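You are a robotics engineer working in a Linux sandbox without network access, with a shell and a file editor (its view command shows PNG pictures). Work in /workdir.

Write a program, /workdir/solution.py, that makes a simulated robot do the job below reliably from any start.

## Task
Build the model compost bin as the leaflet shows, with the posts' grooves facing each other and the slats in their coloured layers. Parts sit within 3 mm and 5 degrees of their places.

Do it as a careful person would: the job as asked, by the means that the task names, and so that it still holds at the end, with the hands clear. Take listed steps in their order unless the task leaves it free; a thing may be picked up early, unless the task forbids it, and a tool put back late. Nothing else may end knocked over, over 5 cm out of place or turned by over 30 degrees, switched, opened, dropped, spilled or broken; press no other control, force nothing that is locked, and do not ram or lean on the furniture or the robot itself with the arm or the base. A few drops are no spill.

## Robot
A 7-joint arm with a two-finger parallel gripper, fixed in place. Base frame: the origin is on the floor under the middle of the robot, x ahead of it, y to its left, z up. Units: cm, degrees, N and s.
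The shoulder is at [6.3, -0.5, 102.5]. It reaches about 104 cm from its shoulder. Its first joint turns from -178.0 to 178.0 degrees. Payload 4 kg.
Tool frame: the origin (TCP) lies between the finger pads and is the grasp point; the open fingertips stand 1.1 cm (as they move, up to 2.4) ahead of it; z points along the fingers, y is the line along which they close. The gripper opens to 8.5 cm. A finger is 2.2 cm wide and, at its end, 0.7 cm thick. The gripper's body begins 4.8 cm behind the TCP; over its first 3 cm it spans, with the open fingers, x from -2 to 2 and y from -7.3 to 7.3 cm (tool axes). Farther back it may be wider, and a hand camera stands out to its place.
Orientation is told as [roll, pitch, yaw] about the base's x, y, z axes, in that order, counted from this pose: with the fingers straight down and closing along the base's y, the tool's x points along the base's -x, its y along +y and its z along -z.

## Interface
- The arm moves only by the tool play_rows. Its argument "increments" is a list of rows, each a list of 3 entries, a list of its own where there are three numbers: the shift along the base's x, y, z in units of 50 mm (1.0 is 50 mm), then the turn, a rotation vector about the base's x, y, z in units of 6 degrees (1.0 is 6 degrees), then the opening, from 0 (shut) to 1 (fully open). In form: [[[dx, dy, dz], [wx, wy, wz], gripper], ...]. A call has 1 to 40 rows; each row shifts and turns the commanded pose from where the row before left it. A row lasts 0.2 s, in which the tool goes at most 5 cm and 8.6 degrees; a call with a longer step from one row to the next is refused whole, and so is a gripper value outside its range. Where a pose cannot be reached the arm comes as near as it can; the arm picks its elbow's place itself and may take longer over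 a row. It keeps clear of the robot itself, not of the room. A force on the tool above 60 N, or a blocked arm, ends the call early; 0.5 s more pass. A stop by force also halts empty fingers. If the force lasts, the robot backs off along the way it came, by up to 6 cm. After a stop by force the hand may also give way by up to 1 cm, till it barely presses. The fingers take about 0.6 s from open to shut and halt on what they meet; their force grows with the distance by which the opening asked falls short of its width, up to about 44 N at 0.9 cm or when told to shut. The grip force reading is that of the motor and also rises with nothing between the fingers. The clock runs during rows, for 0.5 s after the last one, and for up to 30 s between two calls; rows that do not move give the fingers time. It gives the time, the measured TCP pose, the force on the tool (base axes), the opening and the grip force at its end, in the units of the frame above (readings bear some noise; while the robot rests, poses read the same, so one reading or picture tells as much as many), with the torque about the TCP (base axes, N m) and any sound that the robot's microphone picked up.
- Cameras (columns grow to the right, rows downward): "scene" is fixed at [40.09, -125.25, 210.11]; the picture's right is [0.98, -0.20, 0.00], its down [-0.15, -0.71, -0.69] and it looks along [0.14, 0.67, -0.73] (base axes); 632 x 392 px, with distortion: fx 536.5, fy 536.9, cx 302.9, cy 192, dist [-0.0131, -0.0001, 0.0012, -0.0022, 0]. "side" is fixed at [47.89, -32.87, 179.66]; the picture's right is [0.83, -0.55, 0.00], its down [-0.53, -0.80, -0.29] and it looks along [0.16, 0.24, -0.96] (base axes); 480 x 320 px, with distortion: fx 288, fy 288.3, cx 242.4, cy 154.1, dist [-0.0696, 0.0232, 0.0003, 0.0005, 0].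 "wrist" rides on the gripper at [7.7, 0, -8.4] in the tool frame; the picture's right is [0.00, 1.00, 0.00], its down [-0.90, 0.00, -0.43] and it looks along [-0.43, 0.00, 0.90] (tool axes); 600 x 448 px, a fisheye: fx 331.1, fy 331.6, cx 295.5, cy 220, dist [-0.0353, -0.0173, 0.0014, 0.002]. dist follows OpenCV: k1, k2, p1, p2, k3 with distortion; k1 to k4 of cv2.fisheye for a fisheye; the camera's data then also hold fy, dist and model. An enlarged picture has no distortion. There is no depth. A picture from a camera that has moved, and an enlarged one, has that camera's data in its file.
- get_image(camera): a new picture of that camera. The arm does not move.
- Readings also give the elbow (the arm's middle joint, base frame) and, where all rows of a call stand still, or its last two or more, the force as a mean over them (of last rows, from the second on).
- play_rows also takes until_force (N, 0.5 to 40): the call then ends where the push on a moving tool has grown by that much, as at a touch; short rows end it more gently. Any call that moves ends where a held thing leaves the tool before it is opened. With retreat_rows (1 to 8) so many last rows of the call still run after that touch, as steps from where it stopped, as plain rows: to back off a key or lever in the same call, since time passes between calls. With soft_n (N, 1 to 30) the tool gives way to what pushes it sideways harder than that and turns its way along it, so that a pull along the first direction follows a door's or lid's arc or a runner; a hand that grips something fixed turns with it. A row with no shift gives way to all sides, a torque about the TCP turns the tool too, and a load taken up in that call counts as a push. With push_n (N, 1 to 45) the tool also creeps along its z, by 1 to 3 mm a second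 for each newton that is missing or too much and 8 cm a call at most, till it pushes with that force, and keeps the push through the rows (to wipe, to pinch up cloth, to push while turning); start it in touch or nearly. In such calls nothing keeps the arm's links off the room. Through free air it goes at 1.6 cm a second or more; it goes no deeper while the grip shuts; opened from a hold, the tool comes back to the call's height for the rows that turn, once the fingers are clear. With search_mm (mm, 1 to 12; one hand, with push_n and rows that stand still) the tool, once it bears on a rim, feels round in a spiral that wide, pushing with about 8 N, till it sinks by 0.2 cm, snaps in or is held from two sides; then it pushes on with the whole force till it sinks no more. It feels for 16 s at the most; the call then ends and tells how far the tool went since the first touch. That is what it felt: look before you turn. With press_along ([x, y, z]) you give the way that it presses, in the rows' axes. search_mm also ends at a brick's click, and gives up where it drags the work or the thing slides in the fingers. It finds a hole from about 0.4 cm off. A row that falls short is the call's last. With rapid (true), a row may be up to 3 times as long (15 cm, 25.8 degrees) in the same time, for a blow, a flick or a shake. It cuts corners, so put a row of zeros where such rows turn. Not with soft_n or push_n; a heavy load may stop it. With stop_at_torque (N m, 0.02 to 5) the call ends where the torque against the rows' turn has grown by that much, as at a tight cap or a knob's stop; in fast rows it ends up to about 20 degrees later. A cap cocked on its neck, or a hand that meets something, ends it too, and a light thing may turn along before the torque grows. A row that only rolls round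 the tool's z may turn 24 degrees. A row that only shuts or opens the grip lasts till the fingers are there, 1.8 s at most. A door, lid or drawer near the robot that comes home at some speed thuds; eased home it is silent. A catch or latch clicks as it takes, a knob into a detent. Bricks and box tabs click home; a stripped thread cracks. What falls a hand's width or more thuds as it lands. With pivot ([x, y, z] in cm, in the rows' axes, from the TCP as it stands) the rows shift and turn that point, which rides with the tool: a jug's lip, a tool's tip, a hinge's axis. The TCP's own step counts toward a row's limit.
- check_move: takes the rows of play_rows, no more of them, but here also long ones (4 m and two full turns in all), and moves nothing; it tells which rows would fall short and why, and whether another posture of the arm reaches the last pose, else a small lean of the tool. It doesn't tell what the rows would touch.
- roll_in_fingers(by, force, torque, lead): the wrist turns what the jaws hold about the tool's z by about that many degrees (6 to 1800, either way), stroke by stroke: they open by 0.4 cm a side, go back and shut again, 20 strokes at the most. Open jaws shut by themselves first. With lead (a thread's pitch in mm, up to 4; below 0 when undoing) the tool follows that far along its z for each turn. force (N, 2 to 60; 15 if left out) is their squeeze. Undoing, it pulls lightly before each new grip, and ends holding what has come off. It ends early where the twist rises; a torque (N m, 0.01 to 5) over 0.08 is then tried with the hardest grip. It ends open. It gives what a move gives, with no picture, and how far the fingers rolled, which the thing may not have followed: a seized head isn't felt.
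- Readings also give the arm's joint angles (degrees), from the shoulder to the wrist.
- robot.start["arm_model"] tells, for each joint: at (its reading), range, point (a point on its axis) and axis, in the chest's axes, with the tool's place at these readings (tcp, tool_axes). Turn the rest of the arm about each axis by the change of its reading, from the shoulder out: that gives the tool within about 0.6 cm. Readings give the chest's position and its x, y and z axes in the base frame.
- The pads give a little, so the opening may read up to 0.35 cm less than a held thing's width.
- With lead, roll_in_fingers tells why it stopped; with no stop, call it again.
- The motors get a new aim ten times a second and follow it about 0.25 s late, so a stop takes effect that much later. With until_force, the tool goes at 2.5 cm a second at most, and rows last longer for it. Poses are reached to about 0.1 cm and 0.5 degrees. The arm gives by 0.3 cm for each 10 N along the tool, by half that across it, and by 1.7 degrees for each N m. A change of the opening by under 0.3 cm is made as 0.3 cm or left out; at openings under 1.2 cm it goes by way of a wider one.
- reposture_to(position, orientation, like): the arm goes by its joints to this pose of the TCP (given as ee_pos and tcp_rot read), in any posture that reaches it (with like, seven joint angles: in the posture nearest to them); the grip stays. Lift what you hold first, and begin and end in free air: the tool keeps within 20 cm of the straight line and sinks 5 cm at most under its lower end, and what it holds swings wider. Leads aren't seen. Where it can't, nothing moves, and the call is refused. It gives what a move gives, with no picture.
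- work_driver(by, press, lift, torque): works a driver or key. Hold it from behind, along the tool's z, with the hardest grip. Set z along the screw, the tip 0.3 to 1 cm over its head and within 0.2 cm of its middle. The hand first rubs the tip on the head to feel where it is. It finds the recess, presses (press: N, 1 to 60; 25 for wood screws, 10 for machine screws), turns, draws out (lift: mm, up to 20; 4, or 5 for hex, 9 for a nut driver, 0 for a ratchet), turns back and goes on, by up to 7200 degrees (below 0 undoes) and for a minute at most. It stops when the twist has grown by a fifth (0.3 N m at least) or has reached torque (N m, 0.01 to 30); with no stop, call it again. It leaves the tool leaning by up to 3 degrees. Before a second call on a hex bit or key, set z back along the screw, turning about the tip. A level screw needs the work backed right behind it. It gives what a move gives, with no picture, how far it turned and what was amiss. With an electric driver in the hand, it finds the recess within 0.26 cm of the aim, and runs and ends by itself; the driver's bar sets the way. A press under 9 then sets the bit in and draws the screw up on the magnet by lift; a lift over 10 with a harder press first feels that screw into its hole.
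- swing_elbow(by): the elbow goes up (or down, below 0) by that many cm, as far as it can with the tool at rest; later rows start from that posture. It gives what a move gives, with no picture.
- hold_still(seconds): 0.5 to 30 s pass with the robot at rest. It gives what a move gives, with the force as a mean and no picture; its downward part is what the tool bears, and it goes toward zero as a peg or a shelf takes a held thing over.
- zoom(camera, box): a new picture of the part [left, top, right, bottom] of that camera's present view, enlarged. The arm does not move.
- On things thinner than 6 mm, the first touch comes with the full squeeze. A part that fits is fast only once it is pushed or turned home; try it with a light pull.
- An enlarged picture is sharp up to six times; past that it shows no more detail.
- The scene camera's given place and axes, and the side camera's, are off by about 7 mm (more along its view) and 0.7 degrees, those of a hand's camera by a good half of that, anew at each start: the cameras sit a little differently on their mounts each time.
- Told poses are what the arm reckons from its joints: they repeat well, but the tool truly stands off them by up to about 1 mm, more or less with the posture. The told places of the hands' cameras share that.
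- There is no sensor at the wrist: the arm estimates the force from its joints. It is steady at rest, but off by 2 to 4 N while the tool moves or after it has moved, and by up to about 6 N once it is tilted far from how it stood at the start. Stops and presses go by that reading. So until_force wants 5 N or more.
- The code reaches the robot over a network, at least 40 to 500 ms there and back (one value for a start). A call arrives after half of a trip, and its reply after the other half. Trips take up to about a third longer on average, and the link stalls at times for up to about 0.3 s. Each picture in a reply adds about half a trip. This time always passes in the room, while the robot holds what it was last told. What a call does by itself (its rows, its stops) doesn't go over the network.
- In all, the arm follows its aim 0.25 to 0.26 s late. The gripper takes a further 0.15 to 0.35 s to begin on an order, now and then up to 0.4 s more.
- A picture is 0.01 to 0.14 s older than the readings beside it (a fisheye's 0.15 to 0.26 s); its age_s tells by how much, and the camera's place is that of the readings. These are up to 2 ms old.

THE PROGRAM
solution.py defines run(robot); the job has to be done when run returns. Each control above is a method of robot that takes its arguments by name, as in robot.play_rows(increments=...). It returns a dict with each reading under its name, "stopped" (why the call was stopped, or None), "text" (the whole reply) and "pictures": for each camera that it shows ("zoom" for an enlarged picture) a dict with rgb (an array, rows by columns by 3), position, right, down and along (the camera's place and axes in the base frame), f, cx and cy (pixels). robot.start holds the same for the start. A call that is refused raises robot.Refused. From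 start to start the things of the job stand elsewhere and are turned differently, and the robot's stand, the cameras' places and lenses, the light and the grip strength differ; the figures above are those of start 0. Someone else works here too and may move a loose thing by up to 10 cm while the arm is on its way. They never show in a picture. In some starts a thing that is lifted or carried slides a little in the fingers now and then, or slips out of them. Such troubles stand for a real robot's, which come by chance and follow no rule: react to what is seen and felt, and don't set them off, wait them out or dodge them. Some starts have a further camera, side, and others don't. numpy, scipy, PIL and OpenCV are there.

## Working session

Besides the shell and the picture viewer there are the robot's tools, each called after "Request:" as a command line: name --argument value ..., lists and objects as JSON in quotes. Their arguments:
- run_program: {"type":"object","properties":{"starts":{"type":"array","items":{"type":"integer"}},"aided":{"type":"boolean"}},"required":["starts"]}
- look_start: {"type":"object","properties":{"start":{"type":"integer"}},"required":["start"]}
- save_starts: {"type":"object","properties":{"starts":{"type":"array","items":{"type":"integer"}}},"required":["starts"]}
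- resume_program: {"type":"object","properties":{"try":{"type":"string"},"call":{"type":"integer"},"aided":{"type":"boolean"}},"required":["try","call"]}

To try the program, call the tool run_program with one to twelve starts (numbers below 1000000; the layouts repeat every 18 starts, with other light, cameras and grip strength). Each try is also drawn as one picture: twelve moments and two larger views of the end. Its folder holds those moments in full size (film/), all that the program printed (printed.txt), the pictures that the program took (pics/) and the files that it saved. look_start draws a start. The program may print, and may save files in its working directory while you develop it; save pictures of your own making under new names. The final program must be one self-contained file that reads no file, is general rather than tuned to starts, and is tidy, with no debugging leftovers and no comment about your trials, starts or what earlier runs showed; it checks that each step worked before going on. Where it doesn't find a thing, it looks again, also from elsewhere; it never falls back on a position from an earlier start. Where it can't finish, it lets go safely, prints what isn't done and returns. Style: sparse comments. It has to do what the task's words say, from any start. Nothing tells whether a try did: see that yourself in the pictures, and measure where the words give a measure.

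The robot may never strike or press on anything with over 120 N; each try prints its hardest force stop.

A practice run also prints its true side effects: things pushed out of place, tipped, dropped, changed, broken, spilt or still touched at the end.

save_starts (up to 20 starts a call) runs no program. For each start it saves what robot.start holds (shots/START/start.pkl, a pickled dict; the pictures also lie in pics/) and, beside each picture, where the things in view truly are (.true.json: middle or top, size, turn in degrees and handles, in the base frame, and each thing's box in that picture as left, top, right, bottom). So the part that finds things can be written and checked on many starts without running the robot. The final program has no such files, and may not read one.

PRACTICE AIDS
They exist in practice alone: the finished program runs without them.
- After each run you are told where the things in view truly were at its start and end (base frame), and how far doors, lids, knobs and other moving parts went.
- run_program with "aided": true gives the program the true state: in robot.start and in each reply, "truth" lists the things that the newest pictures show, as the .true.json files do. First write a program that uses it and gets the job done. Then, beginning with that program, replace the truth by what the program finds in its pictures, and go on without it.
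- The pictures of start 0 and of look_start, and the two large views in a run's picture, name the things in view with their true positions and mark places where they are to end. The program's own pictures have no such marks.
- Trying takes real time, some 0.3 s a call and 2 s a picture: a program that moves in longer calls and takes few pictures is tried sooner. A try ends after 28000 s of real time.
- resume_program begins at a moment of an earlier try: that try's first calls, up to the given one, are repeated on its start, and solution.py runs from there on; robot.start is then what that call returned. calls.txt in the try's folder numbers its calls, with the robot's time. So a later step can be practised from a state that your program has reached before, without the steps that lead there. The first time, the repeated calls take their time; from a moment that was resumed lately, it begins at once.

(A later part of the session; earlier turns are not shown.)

```bash
cd /workdir && ls && cat build.py && cat src/a_geom.py
```

```text
ba.py
ba2.py
build.py
cal.pkl
col.py
data.py
devlib.py
dump.py
exp1.py
mont.py
montage.py
pics
runs
shots
sol.py
solution.py
src
start0
t_cal.py
t_det.py
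t_lat.py
t_ortho.py
t_plan.py
t_th.py
view
vis0.py
import glob,sys,re
dev='--final' not in sys.argv
txt=''.join(open(f).read() for f in sorted(glob.glob('/workdir/src/[a-y]_*.py')))
if dev:
    import os
    txt+=''.join(open(f).read() for f in sorted(glob.glob('/workdir/src/z_*.py')))
    open('/workdir/sol.py','w').write(txt)
else:
    txt=''.join(l for l in txt.splitlines(True) if '#DBG' not in l)
if '--lib' not in sys.argv: open('/workdir/solution.py','w').write(txt)
print(len(txt.splitlines()),'lines')
"""Builds the model compost bin. Units: cm, degrees, N."""
import itertools

import cv2
import numpy as np
from scipy.ndimage import gaussian_filter1d
from scipy.spatial.transform import Rotation

norm, inv = np.linalg.norm, np.linalg.inv
UP = np.array([0.0, 0.0, 1.0])


# ---------------------------------------------------------------- geometry

def spin(vector):
    return cv2.Rodrigues(np.radians(np.array(vector, float)))[0]


def rx(angle):
    return spin([angle, 0, 0])


def ry(angle):
    return spin([0, angle, 0])


def rz(angle):
    return spin([0, 0, angle])


def pose(place=(0, 0, 0), axes=np.eye(3)):
    T = np.eye(4)
    T[:3, :3], T[:3, 3] = axes, place
    return T


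def turned(axes):
    return pose(axes=axes)


def shifted(T, by):
    return pose(by) @ T


def raised(T, by):
    return shifted(T, by * UP)


def carry(T, points):
    return np.asarray(points, float) @ T[:3, :3].T + T[:3, 3]


def nudged(T, step):
    return T @ pose(step[:3], spin(step[3:]))


def difference(A, B):
    """Shift and rotation vector that lead from pose A to pose B, in the base's axes."""
    return B[:3, 3] - A[:3, 3], Rotation.from_matrix(B[:3, :3] @ A[:3, :3].T).as_rotvec(degrees=True)


def between(A, B, share):
    shift, turn = difference(A, B)
    return pose(A[:3, 3] + share * shift, spin(share * turn) @ A[:3, :3])


def bearing(v):
    return np.degrees(np.arctan2(v[1], v[0]))


def slant(v):
    return np.degrees(np.arccos(np.clip(v[2] / norm(v), -1, 1)))


def unit(v):
    return v / norm(v, axis=-1, keepdims=True)


def block(x, y, z):
    low, high = np.array([x, y, z], float).T
    return pose((low + high) / 2), (high - low) / 2, False


def rod(radius, z):
    return pose([0, 0, (z[0] + z[1]) / 2]), np.array([radius, radius, (z[1] - z[0]) / 2]), True


def placed(T, solids, grow=0.0):
    return [(T @ S, half + grow, is_round) for S, half, is_round in solids]


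class Solids:
    """A set of boxes and cylinders."""

    def __init__(self, solids):
        self.solids = list(solids)
        frames = np.array([s[0] for s in solids])
        self.axes, self.centre = frames[:, :3, :3], frames[:, None, :3, 3]
        self.half = np.array([s[1] for s in solids])[:, None]
        self.round = np.array([s[2] for s in solids])

    def plus(self, solids):
        return Solids(self.solids + solids)

    def distances(self, points, which=slice(None)):
        q = np.abs((points - self.centre[which]) @ self.axes[which])
        r = self.round[which]
        q[r, :, 0] = np.hypot(q[r, :, 0], q[r, :, 1])
        q -= self.half[which]
        q[r, :, 1] = -np.inf
        return norm(np.maximum(q, 0), axis=2) + np.minimum(q.max(2), 0)

    def gap(self, points, enough=3.0):
        """Least distance of the points from the solids, up to `enough`."""
        extent = (np.abs(self.axes) * self.half).sum(2) + enough
        centre = self.centre[:, 0]
        points = points[points[:, 2] < (centre + extent)[:, 2].max()]
        if not len(points):
            return enough
        near = ((centre - extent < points.max(0)) & (centre + extent > points.min(0))).all(1)
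        return min(enough, self.distances(points, near).min()) if near.any() else enough

    def hide(self, eye, points):
        o = (eye - self.centre) @ self.axes
        d = (points - eye) @ self.axes + 1e-12
        t = np.stack([(-self.half - o) / d, (self.half - o) / d])
        enter, leave = t.min(0), t.max(0)
        r = self.round
        a, b = (d[r, :, :2] ** 2).sum(2), (d[r, :, :2] * o[r, :, :2]).sum(2)
        root = b * b - a * ((o[r, :, :2] ** 2).sum(2) - self.half[r, :, 0] ** 2)
        root = np.where(root > 0, np.sqrt(np.abs(root)), -1.0)
        enter[r, :, 0], leave[r, :, 0] = (-b - root) / a, (-b + root) / a
        return (np.maximum(enter.max(2), 0) < np.minimum(leave.min(2), 1)).any(0)


def strokes(corners, piece, closed=True):
    """Short line segments along a polygon, leaving out its corners."""
    corners = np.array(corners, float)
    out = []
    for a, b in list(zip(corners, np.roll(corners, -1, 0)))[:None if closed else -1]:
        length = norm(b - a)
        rim = min(0.15, 0.12 * piece / length + 0.03 / length)
        p = a + np.linspace(rim, 1 - rim, max(1, round(length / piece)) + 1)[:, None] * (b - a)
        out.append(np.stack([p[:-1], p[1:]], 1))
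    return np.concatenate(out)


def rectangle(a, b, z, x=0.0, y=0.0):
    return [[x + a, y + b, z], [x - a, y + b, z], [x - a, y - b, z], [x + a, y - b, z]]


def ring(radius, z, n=24):
    a = np.arange(n + 1) * 2 * np.pi / n
    radius *= 1 + (np.pi / n) ** 2 / 3
    p = np.stack([radius * np.cos(a), radius * np.sin(a), np.full(n + 1, z)], 1)
    return np.stack([p[:-1], p[1:]], 1)


def prism(outline, z0, z1, piece):
    xy = np.array(outline, float)[:, :2]
    ends = [strokes(np.c_[xy, np.full(len(xy), z)], piece) for z in (z0, z1)]
    return ends + [strokes([[*p, z0], [*p, z1]], 2 * piece, False) for p in xy]


def skin(solids, spacing):
    """Points on the surfaces of solids."""
    out = []
    for S, half, is_round in solids:
        ticks = [np.linspace(-h, h, int(np.ceil(2 * h / spacing)) + 1) for h in half]
        if is_round:
            p = np.concatenate([ring(half[0], z, max(6, int(7 * half[0] / spacing)))[:, 0] for z in ticks[2]])
        else:
            p = np.array(list(itertools.product(*ticks)))
            p = p[(np.abs(p) > half - 1e-6).any(1)]
        out.append(carry(S, p))
    return np.concatenate(out)


class Shape:
    def __init__(self, solids, lines):
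        self.solids, self.lines = solids, np.concatenate(lines)
        self.core = Solids(placed(np.eye(4), solids, -0.012))
        self.skin = skin(solids, 0.8)
        self.middle = (self.skin.min(0) + self.skin.max(0)) / 2

    def edges(self, eye):
        """The edge segments that an eye (in the shape's frame) sees."""
        lines = [self.lines]
        for S, (radius, _, h), is_round in self.solids:
            if is_round and norm(eye[:2]) > radius:
                for side in (1, -1):
                    a = np.arctan2(eye[1], eye[0]) + side * np.arccos(radius / norm(eye[:2]))
                    p = S[:3, 3] + [radius * np.cos(a), radius * np.sin(a), 0]
                    lines.append(strokes([p - h * UP, p + h * UP], 0.6, False))
        lines = np.concatenate(lines)
        return lines[~self.core.hide(eye, lines.mean(1))]


# ---------------------------------------------------------------- the kit

TABLE = 74.0
BASE_H, SOCKET_DEPTH, SLOT_DEPTH, PITCH = 2.2, 1.5, 1.0, 7.0
POST_H, TUBE_H, SLAT_H, LID_H, COLLAR_H, BOARD_H = 11.1, 14.5, 3.2, 0.8, 2.0, 1.4
DIAL_R, DIAL_H, STEM_R, STEM_L = 1.8, 1.2, 0.22, 7.0
CORNERS = [(-1, -1), (1, -1), (1, 1), (-1, 1)]
POST_SECTION = [(1.2, 1.2), (0.35, 1.2), (0.35, 0.6), (-0.35, 0.6), (-0.35, 1.2), (-1.2, 1.2), (-1.2, -1.2),
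                (1.2, -1.2), (1.2, -0.35), (0.6, -0.35), (0.6, 0.35), (1.2, 0.35)]

SHAPES = {
    'base': Shape([block((-10, 10), (-10, 10), (-BASE_H, 0))],
                  [strokes(rectangle(10, 10, 0), 2.0), ring(1.15, 0, 12)]
                  + [strokes(rectangle(1.25, 1.25, 0, PITCH * a, PITCH * b), 0.8) for a, b in CORNERS]),
    'post': Shape([block((-1.2, 1.2), (-1.2, 1.2), (0, POST_H))], prism(POST_SECTION, 0, POST_H, 0.45)),
    'tube': Shape([rod(1.1, (0, TUBE_H))], [ring(1.1, 0), ring(1.1, TUBE_H), ring(0.55, TUBE_H, 12)]),
    'slat': Shape([block((-6.35, 6.35), (-0.3, 0.3), (0, SLAT_H))], prism(rectangle(6.35, 0.3, 0), 0, SLAT_H, 0.5)),
    'lid': Shape([block((-8.7, 8.7), (-8.7, 8.7), (0, LID_H)), rod(2.2, (LID_H, LID_H + COLLAR_H))],
                 [strokes(rectangle(8.7, 8.7, z), 1.2) for z in (0, LID_H)]
                 + [ring(2.2, LID_H + 0.02), ring(2.2, LID_H + COLLAR_H), ring(1.2, LID_H + COLLAR_H)]),
    'thermometer': Shape([rod(DIAL_R, (0, DIAL_H)), rod(STEM_R, (0.6 - STEM_L, 0))],
                         [ring(DIAL_R, 0), ring(DIAL_R, DIAL_H)]),
    'holder': Shape([rod(1.1, (0, 7.0))], [ring(1.1, 0.02), ring(1.1, 7.0), ring(0.32, 7.0, 8)]),
    'socket': Shape([block((-1, 1), (-1, 1), (-1, -0.5))], [strokes(rectangle(1.25, 1.25, 0), 0.35)]),
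    'hole': Shape([block((-0.5, 0.5), (-0.5, 0.5), (-1, -0.5))], [ring(1.15, 0)]),
    'slot': Shape([block((-6, 6), (-0.2, 0.2), (-1, -0.5))], [strokes(rectangle(6.4, 0.35, 0), 0.4)]),
    'rack': Shape([block((-14.8, 14.8), (-15.2, 15.2), (-BOARD_H, 0))], [strokes(rectangle(14.8, 15.2, 0), 2.0)]),
    'tray': Shape([block((-14.7, 14.7), (-15.0, 15.0), (-BOARD_H, 0))], [strokes(rectangle(14.7, 15.0, 0), 2.0)]),
}
```

```bash
cd /workdir && cat src/b_vision.py src/c_detect.py
```

```text
# ---------------------------------------------------------------- pictures and model fitting

class View:
    """One picture with its camera; `mount` corrects the told place of the camera."""

    def __init__(self, picture, mount, tool=None, hand=()):
        self.rgb = picture['rgb']
        self.image = self.rgb.astype(np.float32)
        u, _, vt = np.linalg.svd(np.stack([picture[k] for k in ('right', 'down', 'along')], 1))
        self.told = pose(picture['position'], u @ vt)
        self.focal = np.array([picture['f'], picture.get('fy', picture['f'])])
        self.centre = np.array([picture['cx'], picture['cy']])
        self.fisheye = picture['dist'] if picture.get('model') == 'fisheye' else None
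        self.size = np.array(self.rgb.shape[1::-1])
        self.tool, self.hand = tool, list(hand)
        self.cache = {}
        self.remount(mount)

    def remount(self, mount):
        T = nudged(self.told, mount)
        self.axes, self.eye = T[:3, :3], T[:3, 3]
        return self

    def project(self, points):
        q = (points - self.eye) @ self.axes
        if self.fisheye is None:
            return q[..., :2] / np.maximum(q[..., 2:], 1e-3) * self.focal + self.centre
        h = np.hypot(q[..., 0], q[..., 1]) + 1e-9
        t = np.minimum(np.arctan2(h, q[..., 2]), 1.5)
        t = t * np.polyval([*self.fisheye[::-1], 1], t * t)
        return q[..., :2] * (t / h)[..., None] * self.focal + self.centre

    def covers(self, uv, rim=3):
        inside = ((uv > rim) & (uv < self.size - 1 - rim)).all(-1)
        return inside if self.fisheye is None else inside & (norm((uv - self.centre) / self.focal, axis=-1) < 0.97)

    def scale(self, points):
        return self.focal[0] / norm(points - self.eye, axis=-1)

    def sample(self, image, uv):
        flat = uv.reshape(-1, uv.shape[-2], 2).astype(np.float32)
        out = cv2.remap(image, flat, None, cv2.INTER_LINEAR, borderMode=cv2.BORDER_REPLICATE)
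        return out.reshape(uv.shape[:-1] + image.shape[2:])

    def gradients(self, blur):
        """Colour structure tensor, scaled so that a step of one level gives one."""
        blur = max(1.0, round(2 * blur) / 2)
        if blur not in self.cache:
            smooth = cv2.GaussianBlur(self.image, (0, 0), blur)
            gx, gy = (cv2.Sobel(smooth, cv2.CV_32F, *d, scale=blur * 2.5 / 8) for d in ((1, 0), (0, 1)))
            self.cache[blur] = np.stack([(gx * gx).mean(2), (gx * gy).mean(2), (gy * gy).mean(2)], 2)
        return self.cache[blur]

    def visible(self, shape, T, others):
        lines = shape.edges(carry(inv(T), self.eye))
        world = carry(T, lines)
        uv = self.project(world)
        keep = self.covers(uv).all(1) & (norm(uv[:, 1] - uv[:, 0], axis=1) > 1.5)
        if self.hand or others:
            screen = Solids(self.hand + list(others))
            keep &= ~screen.hide(self.eye, world.reshape(-1, 3)).reshape(-1, 2).any(1)
        return lines[keep]

    def match(self, lines, reach):
        """For each segment the picture edge near it: point, normal, contrast and weight."""
        uv = self.project(lines)
        along, middle = uv[:, 1] - uv[:, 0], uv.mean(1)
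        normal = unit(along)[:, ::-1] * [1, -1]
        step = np.maximum(0.6, reach * self.scale(lines.mean(1)) / 8)
        ticks = np.arange(-14, 15)
        grid = (uv[:, 0, None, None] + along[:, None, None] * np.linspace(0.05, 0.95, 9)[:, None, None]
                + (normal * step[:, None])[:, None, None] * ticks[:, None])
        profile = self.sample(self.image, grid).mean(1)
        slope = norm(gaussian_filter1d(profile, 1.5, axis=1, order=1), axis=2) * 2.2
        peak = (slope[:, 1:-1] >= slope[:, :-2]) & (slope[:, 1:-1] > slope[:, 2:])
        merit = peak * np.sqrt(slope[:, 1:-1]) * np.maximum(0, 1 - (ticks[1:-1] / 10) ** 2)
        i, k = np.arange(len(lines)), merit.argmax(1) + 1
        a, b, c = slope[i, k - 1], slope[i, k], slope[i, k + 1]
        offset = (ticks[k] + 0.5 * (a - c) / np.minimum(a - 2 * b + c, -1e-6)) * step
        contrast = np.where(merit.max(1) > 0, b, 0)
        apart = middle[:, None] - middle[None]
        crowded = ((np.abs(normal @ normal.T) > 0.95) & (np.abs((apart * normal[:, None]).sum(2)) < 4)
                   & (np.abs((apart * unit(along)[:, None]).sum(2)) < 0.45 * norm(along, axis=1)[:, None])).sum(1) > 1
        weight = np.clip((contrast - 2) / 6, 0, 1) * np.where(crowded, 0.2, 1.0)
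        return middle + normal * np.where(contrast > 0, offset, 0)[:, None], normal, contrast, weight

    def misfit(self, lines, matches):
        """Distances (cm) of segments from the edges that they were matched to."""
        point, normal = matches[:2]
        return ((self.project(lines).mean(1) - point) * normal).sum(1) / self.scale(lines.mean(1))


def descend(residual, x, sigma, weight, noise, rounds=4):
    """Robust least squares with a prior of the given spread around zero; spread 0 fixes a value."""
    free = np.flatnonzero(sigma)
    x = np.array(x, float)
    for _ in range(rounds):
        r = residual(x)
        J = np.stack([(residual(x + 1e-3 * np.eye(len(x))[k]) - r) / 1e-3 for k in free], 1)
        w = weight / (1 + (r / noise) ** 2) / (2 * noise) ** 2
        x[free] -= np.linalg.solve(J.T @ (J * w[:, None]) + np.diag(sigma[free] ** -2.0),
                                   J.T @ (w * r) + x[free] * sigma[free] ** -2.0)
    return x


def fit(views, shape, T, sigma, others=(), reach=0.3, frame=None):
    """Pose of a shape by its edges, and the share of its edges that the pictures confirm.

    `sigma` is the spread of the guess T along and about the axes of `frame`."""
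    frame = pose(carry(T, shape.middle)) if frame is None else frame
    rest, x, sigma = inv(frame) @ T, np.zeros(6), np.array(sigma, float)
    finest = 2.5 / max(v.scale(frame[:3, 3]) for v in views)
    for window in [max(finest, reach / 2 ** k) for k in range(5)]:
        T = nudged(frame, x) @ rest
        seen = [(v, lines) for v in views for lines in [v.visible(shape, T, others)] if len(lines)]
        if sum(len(lines) for _, lines in seen) < 8:
            return T, 0.0
        matches = [v.match(carry(T, lines), window) for v, lines in seen]

        def residual(y):
            S = nudged(frame, y) @ rest
            return np.concatenate([v.misfit(carry(S, lines), m) for (v, lines), m in zip(seen, matches)])

        x = descend(residual, x, sigma, np.concatenate([m[3] for m in matches]), window / 4)
    contrast = np.concatenate([m[2] for m in matches])
    close = np.abs(residual(x)) < np.concatenate([0.025 + 0.6 / v.scale(carry(T, l.mean(1))) for v, l in seen])
    return nudged(frame, x) @ rest, float(np.mean(close & (contrast > 3.5)))


def scan(views, shape, guesses, span, step, others=(), keep=3, plane=np.eye(3)[:2]):
    """The best few poses among the guesses, each shifted over a grid in a plane, judged by edges."""
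    ticks = np.arange(-round(span / step), round(span / step) + 1) * step
    shifts = np.array(list(itertools.product(ticks, ticks))) @ plane
    found = []
    for T in guesses:
        total, count = np.zeros(len(shifts)), 10
        for v in views:
            lines = carry(T, v.visible(shape, T, others))
            if not len(lines):
                continue
            lines = lines[::1 + len(lines) // 90]
            uv, middle = v.project(lines), lines.mean(1)
            ny, nx = (unit(uv[:, 1] - uv[:, 0]) * [-1, 1]).T
            tensor = v.sample(v.gradients(0.6 * step * v.scale(middle[0])), v.project(middle + shifts[:, None]))
            across = (tensor * np.stack([nx * nx, 2 * nx * ny, ny * ny], 1)).sum(2)
            energy = tensor[..., 0] + tensor[..., 2]
            total += ((2 * across - energy) / (energy + 60) * (energy / (energy + 1000) + 1) / 2).sum(1)
            count += len(lines)
        found.append((total.max() / count, shifted(T, shifts[total.argmax()])))
    return [T for _, T in sorted(found, key=lambda f: -f[0])[:keep]]


def calibrate(views, base, mount, others=()):
    """Error of the camera's mount and pose of the base, from pictures of the base."""
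    shape = SHAPES['base']
    flat = [2, 2, 1, 0.2, 0.2, 5]
    seen = []
    for v in views:
        guess = scan([v.remount(mount)], shape, [base @ turned(rz(a)) for a in range(-4, 5, 2)], 2.0, 0.15, others, 1)[0]
        T, share = fit([v], shape, guess, [1, 1, 2, 2, 2, 3], others)
        if share > 0.6:
            lines = v.visible(shape, T, others)
            seen.append((v, lines, v.match(carry(T, lines), 0.1)))
    if len(seen) < 4:
        return None

    def residual(x):
        T = nudged(base, x[6:])
        return np.concatenate([v.remount(x[:6]).misfit(carry(T, lines), m) for v, lines, m in seen])

    x = np.r_[mount, np.zeros(6)]
    for noise in (1.0, 0.3, 0.1, 0.04):
        x = descend(residual, x, np.array([1.0] * 6 + flat), np.concatenate([m[3] for *_, m in seen]), noise)
    return x[:6], nudged(base, x[6:]), float(np.median(np.abs(residual(x))))


# ---------------------------------------------------------------- finding things by colour

CELL = 0.2
GROUND = np.stack(np.meshgrid(np.arange(24, 96, CELL), np.arange(-80, 56, CELL), [0.0], indexing='ij'), -1)[:, :, 0]


def band(x, low, high, soft):
    return np.clip((x - low) / soft + 0.5, 0, 1) * np.clip((high - x) / soft + 0.5, 0, 1)


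def tints(view):
    """How well each pixel matches each material, relative to the white of the table."""
    if 'tints' not in view.cache:
        uv = view.project(GROUND[60:300:4, 50:620:4] + TABLE * UP)
        table = view.sample(view.image, uv)[view.covers(uv)]
        level = table.min(1)
        white = np.median(table[(level >= np.percentile(level, 70)) & (level <= np.percentile(level, 92))], 0)
        r, g, b = cv2.split((cv2.GaussianBlur(view.image, (0, 0), 0.7) + 2) / (white + 2))
        red, blue = np.log(r / g), np.log(b / g)
        neutral = band(red, -0.1, 0.1, 0.06) * band(blue, -0.14, 0.18, 0.08)
        busy = np.hypot(cv2.Sobel(g, -1, 1, 0), cv2.Sobel(g, -1, 0, 1))
        steady = view.covers(np.stack(np.meshgrid(*map(np.arange, view.size)), -1), 6)
        view.cache['tints'] = {
            'base': neutral * band(g, 0.26, 0.62, 0.08),
            'tube': band(red, -0.25, 0.27, 0.1) * band(blue, -0.5, 0.4, 0.1) * band(g, -1, 0.29, 0.06),
            'wood': band(red, 0.05, 0.21, 0.05) * band(blue, -0.55, -0.16, 0.08) * band(g, 0.5, 2, 0.1),
            'post': band(red, 0.21, 0.55, 0.05) * band(blue, -1.2, -0.25, 0.1) * band(g, 0.2, 2, 0.1),
            'lid': band(red, -3, -0.3, 0.1) * band(blue, -0.62, 0.1, 0.1),
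            'brown': band(red, 0.24, 0.75, 0.08) * band(g, -1, 0.38, 0.08),
            'green': band(red, -0.8, -0.12, 0.1) * band(blue, -4, -0.55, 0.1),
            'yellow': band(red, 0.04, 0.34, 0.08) * band(blue, -4, -0.7, 0.15) * band(g, 0.36, 2, 0.08),
            'steel': cv2.blur(cv2.erode(neutral * band(g, 0.3, 2, 0.1) * steady, np.ones((3, 3)))
                              * np.clip(busy / 0.3 - 0.3, 0, 1), (7, 7)).clip(0, 1),
        }
    return view.cache['tints']


def plan_view(views, tint, heights):
    """Map of a material over the table: where the pictures agree on it at the given heights."""
    total = weight = 1e-4
    for v, z in itertools.product(views, heights):
        if ('plan', z) not in v.cache:
            uv = v.project(GROUND + z * UP).astype(np.float32)
            free = v.covers(uv) & (uv[..., 1] < v.centre[1] + 0.14 * v.focal[1])
            v.cache['plan', z] = uv, (free * (v.scale(GROUND + z * UP) / 6) ** 3).astype(np.float32)
        uv, w = v.cache['plan', z]
        total, weight = total + w * np.sqrt(v.sample(tints(v)[tint], uv)), weight + w
    return ((total / (weight + 0.02)) ** 2).astype(np.float32)


def peaks(plan, half, yaws, count, least=0.2, rim=1.0):
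    """Places and turns at which a rectangle of the given half size stands out in a map."""
    n = int((np.hypot(*half) + rim) / CELL) + 2
    offsets = np.stack(np.meshgrid(*[np.arange(-n, n + 1) * CELL] * 2, indexing='ij'), -1)
    scores = []
    for yaw in yaws:
        out = (np.abs(offsets @ rz(yaw)[:2, :2]) - half).max(-1)
        inside, around = band(out, -99, 0, CELL), band(out, 0, rim, CELL)
        scores.append(cv2.filter2D(plan, -1, inside / inside.sum() - 0.8 * around / around.sum()))
    score, best = np.max(scores, 0), np.argmax(scores, 0)
    found = []
    while len(found) < count and score.max() > least:
        at = np.unravel_index(score.argmax(), score.shape)
        T = pose(GROUND[at], rz(yaws[best[at]]))
        found.append((T, float(score[at])))
        score[(np.abs(carry(inv(T), GROUND)[..., :2]) < 2 * np.array(half) + 0.6).all(-1)] = -1
    return found
```

```bash
cd /workdir && cat src/d_arm.py src/e_plan.py
```

```text
# ---------------------------------------------------------------- the arm

SHOULDER = np.array([6.0, 0.0, 102.48])
UPPER_ARM, FOREARM, HAND_LENGTH, FULL_OPENING = 42.07, 31.44, 30.95, 8.5
FINGERS_DOWN = np.diag([-1.0, 1.0, -1.0])


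class Trouble(Exception):
    """A step did not go as planned."""


def attitude(heading, lean=0.0):
    """Tool axes with the camera's side towards `heading` and the fingers leaning that way."""
    return rz(heading + 180) @ FINGERS_DOWN @ ry(lean)


def joints_for(T):
    """Joint angles with the elbow straight above the arm, or None if the pose is out of range."""
    w = T[:3, 3] - HAND_LENGTH * T[:3, 2] - SHOULDER
    d, out = norm(w), np.hypot(w[0], w[1])
    if not (36 < d < 73 and out > 14):
        return None
    j1 = bearing(w)
    j4 = np.degrees(np.arccos((d * d - UPPER_ARM ** 2 - FOREARM ** 2) / (2 * UPPER_ARM * FOREARM)))
    j2 = slant(w) - np.degrees(np.arccos((d * d + UPPER_ARM ** 2 - FOREARM ** 2) / (2 * UPPER_ARM * d)))
    M = (rz(j1) @ ry(j2 + j4)).T @ T[:3, :3] * [-1, -1, 1]
    s = 1 if M[0, 2] >= 0 else -1
    j5, j6, j7 = -bearing(s * M[:, 2]), s * slant(M[:, 2]), -bearing(s * M[2] * [-1, 1, 0])
    return np.array([j1, j2, 0, j4, j5, j6, j7]) if 15 < j6 < 113 and abs(j7) < 168 else None


def tool_for(q):
    fore = rz(q[0]) @ ry(q[1] + q[3])
    R = fore @ rz(-q[4]) @ ry(q[5]) @ rz(180 - q[6])
    return pose(SHOULDER + UPPER_ARM * (rz(q[0]) @ ry(q[1]))[:, 2] + FOREARM * fore[:, 2] + HAND_LENGTH * R[:, 2], R)


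def strain(T):
    """Cost of a pose near the ends of the arm's range."""
    q = joints_for(T)
    if q is None:
        return np.inf
    return float(sum(max(0, x) ** 2 for x in ((32 - q[3]) / 14, (abs(q[6]) - 140) / 25, (q[5] - 100) / 10, (35 - q[5]) / 15)))


def fingertip(width):
    return np.sqrt(5.715 ** 2 - (width / 2 - 0.55) ** 2) - 3.29


def link(a, b, radius, half_x):
    a, b = np.array([0, *a]), np.array([0, *b])
    return pose((a + b) / 2, rx(bearing((b - a)[1:]))), np.array([half_x, norm(b - a) / 2 + 0.6 * radius, radius]), False


def hand_solids(width):
    y, z, k = width / 2, fingertip(width), width / FULL_OPENING
    finger = [block((-1.1, 1.1), (y, y + 0.75), (z - 1.3, z)), block((-1.1, 1.1), (y, y + 1.4), (z - 4.0, z - 1.3)),
              link((y + 0.8, z - 4.7), (y + 2.5, z - 5.1), 0.75, 1.4),
              link((y + 2.5, z - 5.1), (5.6 + 1.0 * k, -6.5 - 2.0 * k), 0.75, 1.35),
              link((1.3, -8.4), (y + 0.7, z - 5.3), 0.6, 1.95), link((3.0, -9.0), (5.6 + 1.0 * k, -6.5 - 2.0 * k), 0.75, 1.35)]
    body = [block((-2, 2), (-2.3, 2.3), (-7.8, -4.8)), block((-3.1, 3.1), (-4.2, 4.2), (-10.2, -7.8)),
            block((-5.35, -3), (-1.65, 1.65), (-12.1, -8.4)), rod(3.75, (-14.2, -10.2)), rod(4.7, (-31, -14.2)),
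            block((3.3, 7.7), (-4.5, 4.5), (-16.3, -14.2))]
    return finger + placed(turned(rz(180)), finger) + body


CAMERA_BOX = (pose([8.2, 0, -9.95], ry(-25.5)), np.array([1.3, 1.6, 1.3]), False)
HAND_SKINS = {}


def hand_skin(width):
    key = round(width, 1)
    if key not in HAND_SKINS:
        solids = hand_solids(key) + [CAMERA_BOX]
        HAND_SKINS[key] = np.concatenate([skin([s], 0.7 if s[0][2, 3] > -7.5 else 1.5) for s in solids])
    return HAND_SKINS[key]


class Arm:
    """Moves the tool; every move is counted from the measured pose."""

    def __init__(self, robot):
        self.robot = robot
        self.opening = FULL_OPENING
        self.read(robot.start)

    def read(self, reply):
        R = Rotation.from_euler('xyz', reply['tcp_rot'], degrees=True).as_matrix()
        self.tool = pose(reply['ee_pos'], R @ FINGERS_DOWN)
        self.width, self.force = reply['grip_width'], np.array(reply['force'])
        self.joints, self.stopped = np.array(reply['joint angles']), reply['stopped']
        self.reply = reply  #DBG

    def play(self, rows, **options):
        grip = self.opening / FULL_OPENING
        rows = [[(s / 5).tolist(), (t / 6).tolist(), grip] for s, t in rows]
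        for k in range(0, len(rows), 40):
            self.read(self.robot.play_rows(increments=rows[k:k + 40], **options))
            if self.stopped:
                log('   stopped:', self.stopped)  #DBG
                break
        return not self.stopped

    def follow(self, path, pace=4.0, **options):
        rows = []
        for A, B in zip([self.tool] + path, path):
            shift, turn = difference(A, B)
            n = int(max(norm(shift) / pace, norm(turn) / (1.8 * pace))) + 1
            rows += [(shift / n, turn / n)] * n
        return self.play(rows + [(np.zeros(3), np.zeros(3))] * 2, **options)

    def move(self, *path, pace=4.0):
        if not self.follow(list(path), pace):
            raise Trouble('the arm was stopped: %s' % self.stopped)

    def set_opening(self, opening):
        self.opening = float(np.clip(opening, 0, FULL_OPENING))
        self.play([(np.zeros(3), np.zeros(3))] * 3)

    def reposture(self, T):
        angles = Rotation.from_matrix(T[:3, :3] @ FINGERS_DOWN).as_euler('xyz', degrees=True)
        self.read(self.robot.reposture_to(position=T[:3, 3].tolist(), orientation=angles.tolist(), like=joints_for(T).tolist()))


# ---------------------------------------------------------------- grasps and paths

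class Part:
    def __init__(self, kind, T, colour=None):
        self.kind, self.shape, self.T, self.colour = kind, SHAPES[kind], T, colour
        self.name = '%s %s' % (colour, kind) if colour else kind

    def solids(self, grow=0.0):
        return placed(self.T, self.shape.solids, grow)

    @property
    def middle(self):
        return carry(self.T, self.shape.middle)

    @property
    def upright(self):
        return slant(self.T[:3, 2]) < 8


class Grasp:
    """A tool pose in the frame of a part."""

    def __init__(self, contact, axes, width, cost):
        self.G = pose(contact - axes[:, 2] * (fingertip(width) - 1.0), axes)
        self.width, self.cost = width, cost


def grasps_of(kind):
    all_round, quarters, leans = range(0, 360, 15), range(0, 360, 90), range(-60, 61, 5)
    table = {
        'post': [(2.4, quarters, leans, [([0, 0, POST_H - 1.5], 0)])],
        'tube': [(2.2, all_round, leans[::2], [([0, 0, TUBE_H - 1.5], 0)])],
        'slat': [(0.6, (0, 180), leans, [([x, 0, SLAT_H - down], (x / 2.5) ** 2 + 0.8 - down)
                                         for x in np.arange(-3, 3.1, 0.5) for down in (0.2, 0.5, 0.8)])],
        'lid': [(4.4, all_round, leans[8:-8], [([0, 0, LID_H + up], up - 1.3) for up in (1.35, 1.55, 1.75)])],
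        'thermometer': [(2 * DIAL_R, all_round, range(0, 121, 8), [([0, 0, DIAL_H / 2], 0)]),
                        (2 * STEM_R, all_round, range(88, 181, 8), [([0, 0, z], 1.5) for z in (-2.2, -3.5, -5.0)])],
    }
    return [Grasp(np.array(contact, float), attitude(heading, lean), width, cost)
            for width, headings, leans, contacts in table[kind]
            for heading in headings for lean in leans for contact, cost in contacts]


GRASPS = {kind: grasps_of(kind) for kind in ('post', 'tube', 'slat', 'lid', 'thermometer')}
SYMMETRY = {'post': 1, 'tube': 24, 'slat': 2, 'lid': 4, 'thermometer': 24}
PLAY, BACK_OFF = 1.4, 5.0


def awkward(T):
    """Cost of a leaning tool; the camera sees worse from below."""
    lean = 180 - slant(T[:3, 2])
    return (lean / 35) ** 2 * (1 if T[2, 0] > -0.02 else 2.5) + (T[2, 1] / 0.15) ** 2 if lean < 75 else np.inf


def backed(T, by):
    return shifted(T, -by * T[:3, 2])


def cramped(world, poses, width):
    gap = min(world.gap(carry(T, hand_skin(width)), 0.6) for T in poses)
    return np.inf if gap < 0.12 else 3 * ((0.6 - gap) / 0.45) ** 2


def best_transfer(T, lift, grasps, goals, drop, pick_world, place_world, bound=np.inf):
    """Cheapest grasp and goal to bring a part from T to a goal. With T None it is already held."""
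    options = []
    for g in grasps:
        cost = g.cost
        if T is not None:
            at = T @ g.G
            cost += awkward(at)
            cost += strain(at) + 0.5 * strain(raised(at, lift)) if cost < bound else 0
        for goal in goals if cost < bound else ():
            to = goal @ g.G
            total = cost + awkward(to)
            if total < bound:
                options.append((total + strain(to) + 0.5 * strain(raised(to, drop + 1.5)), g, goal))
    best, picks = None, {}
    for cost, g, goal in sorted(options, key=lambda o: o[0]):
        if cost >= bound:
            break
        if g not in picks:
            picks[g] = 0 if T is None else cramped(
                pick_world, [backed(T @ g.G, d) for d in (0, 1, 2.5, BACK_OFF)] + [raised(T @ g.G, lift)], g.width + PLAY)
        cost += picks[g]
        if cost < bound:
            cost += cramped(place_world, [raised(goal @ g.G, h) for h in np.linspace(0, drop + 1, 5)], g.width + 0.8)
        if cost < bound:
            bound, best = cost, (cost, g, goal)
    return best


def lifted(T, height):
    """The pose at a greater height, drawn towards the robot if it would be out of reach."""
    T = raised(T, max(0.0, height - T[2, 3]))
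    inward = unit((SHOULDER - T[:3, 3]) * [1, 1, 0])
    return next((S for d in range(0, 16) for S in [shifted(T, d * inward)] if joints_for(S) is not None), None)


def line(A, B, step=1.5):
    shift, turn = difference(A, B)
    return [between(A, B, s) for s in np.linspace(0, 1, int(max(norm(shift) / step, norm(turn) / (3 * step))) + 2)[1:]]


def route(start, goal, body, world, ceiling):
    """Poses that lead the body (points in the tool's frame) from start to goal, over everything on long ways."""
    def clear(path, margin):
        return all(world.gap(carry(T, body), 2.0) >= margin for T in path)

    ends = min(1.5, 0.8 * min(world.gap(carry(T, body)) for T in (start, goal)))
    shift, turn = difference(start, goal)
    if norm(shift[:2]) < 9 and norm(turn) < 35:
        for path in ([goal], [raised(start, max(0, shift[2])), raised(goal, max(0, -shift[2])), goal]):
            poses = [T for A, B in zip([start] + path, path) for T in line(A, B)]
            if clear(poses, ends) and all(joints_for(T) is not None for T in poses[-1:] + path):
                return path
    for extra in (0, 3, 6, 10):
        a, b = (lifted(T, ceiling + extra + T[2, 3] - carry(T, body)[:, 2].min()) for T in (start, goal))
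        if a is None or b is None:
            continue
        qa, qb = joints_for(a), joints_for(b)
        n = int(max(norm(a[:3, 3] - b[:3, 3]) / 3.3, np.abs(qb - qa).max() / 5.5, norm(difference(a, b)[1]) / 6)) + 1
        swing = [tool_for(q) for q in np.linspace(qa, qb, n + 1)]
        if clear(swing, 1.5) and clear(line(start, a) + line(b, goal), ends):
            return swing + [goal]
    return None
```

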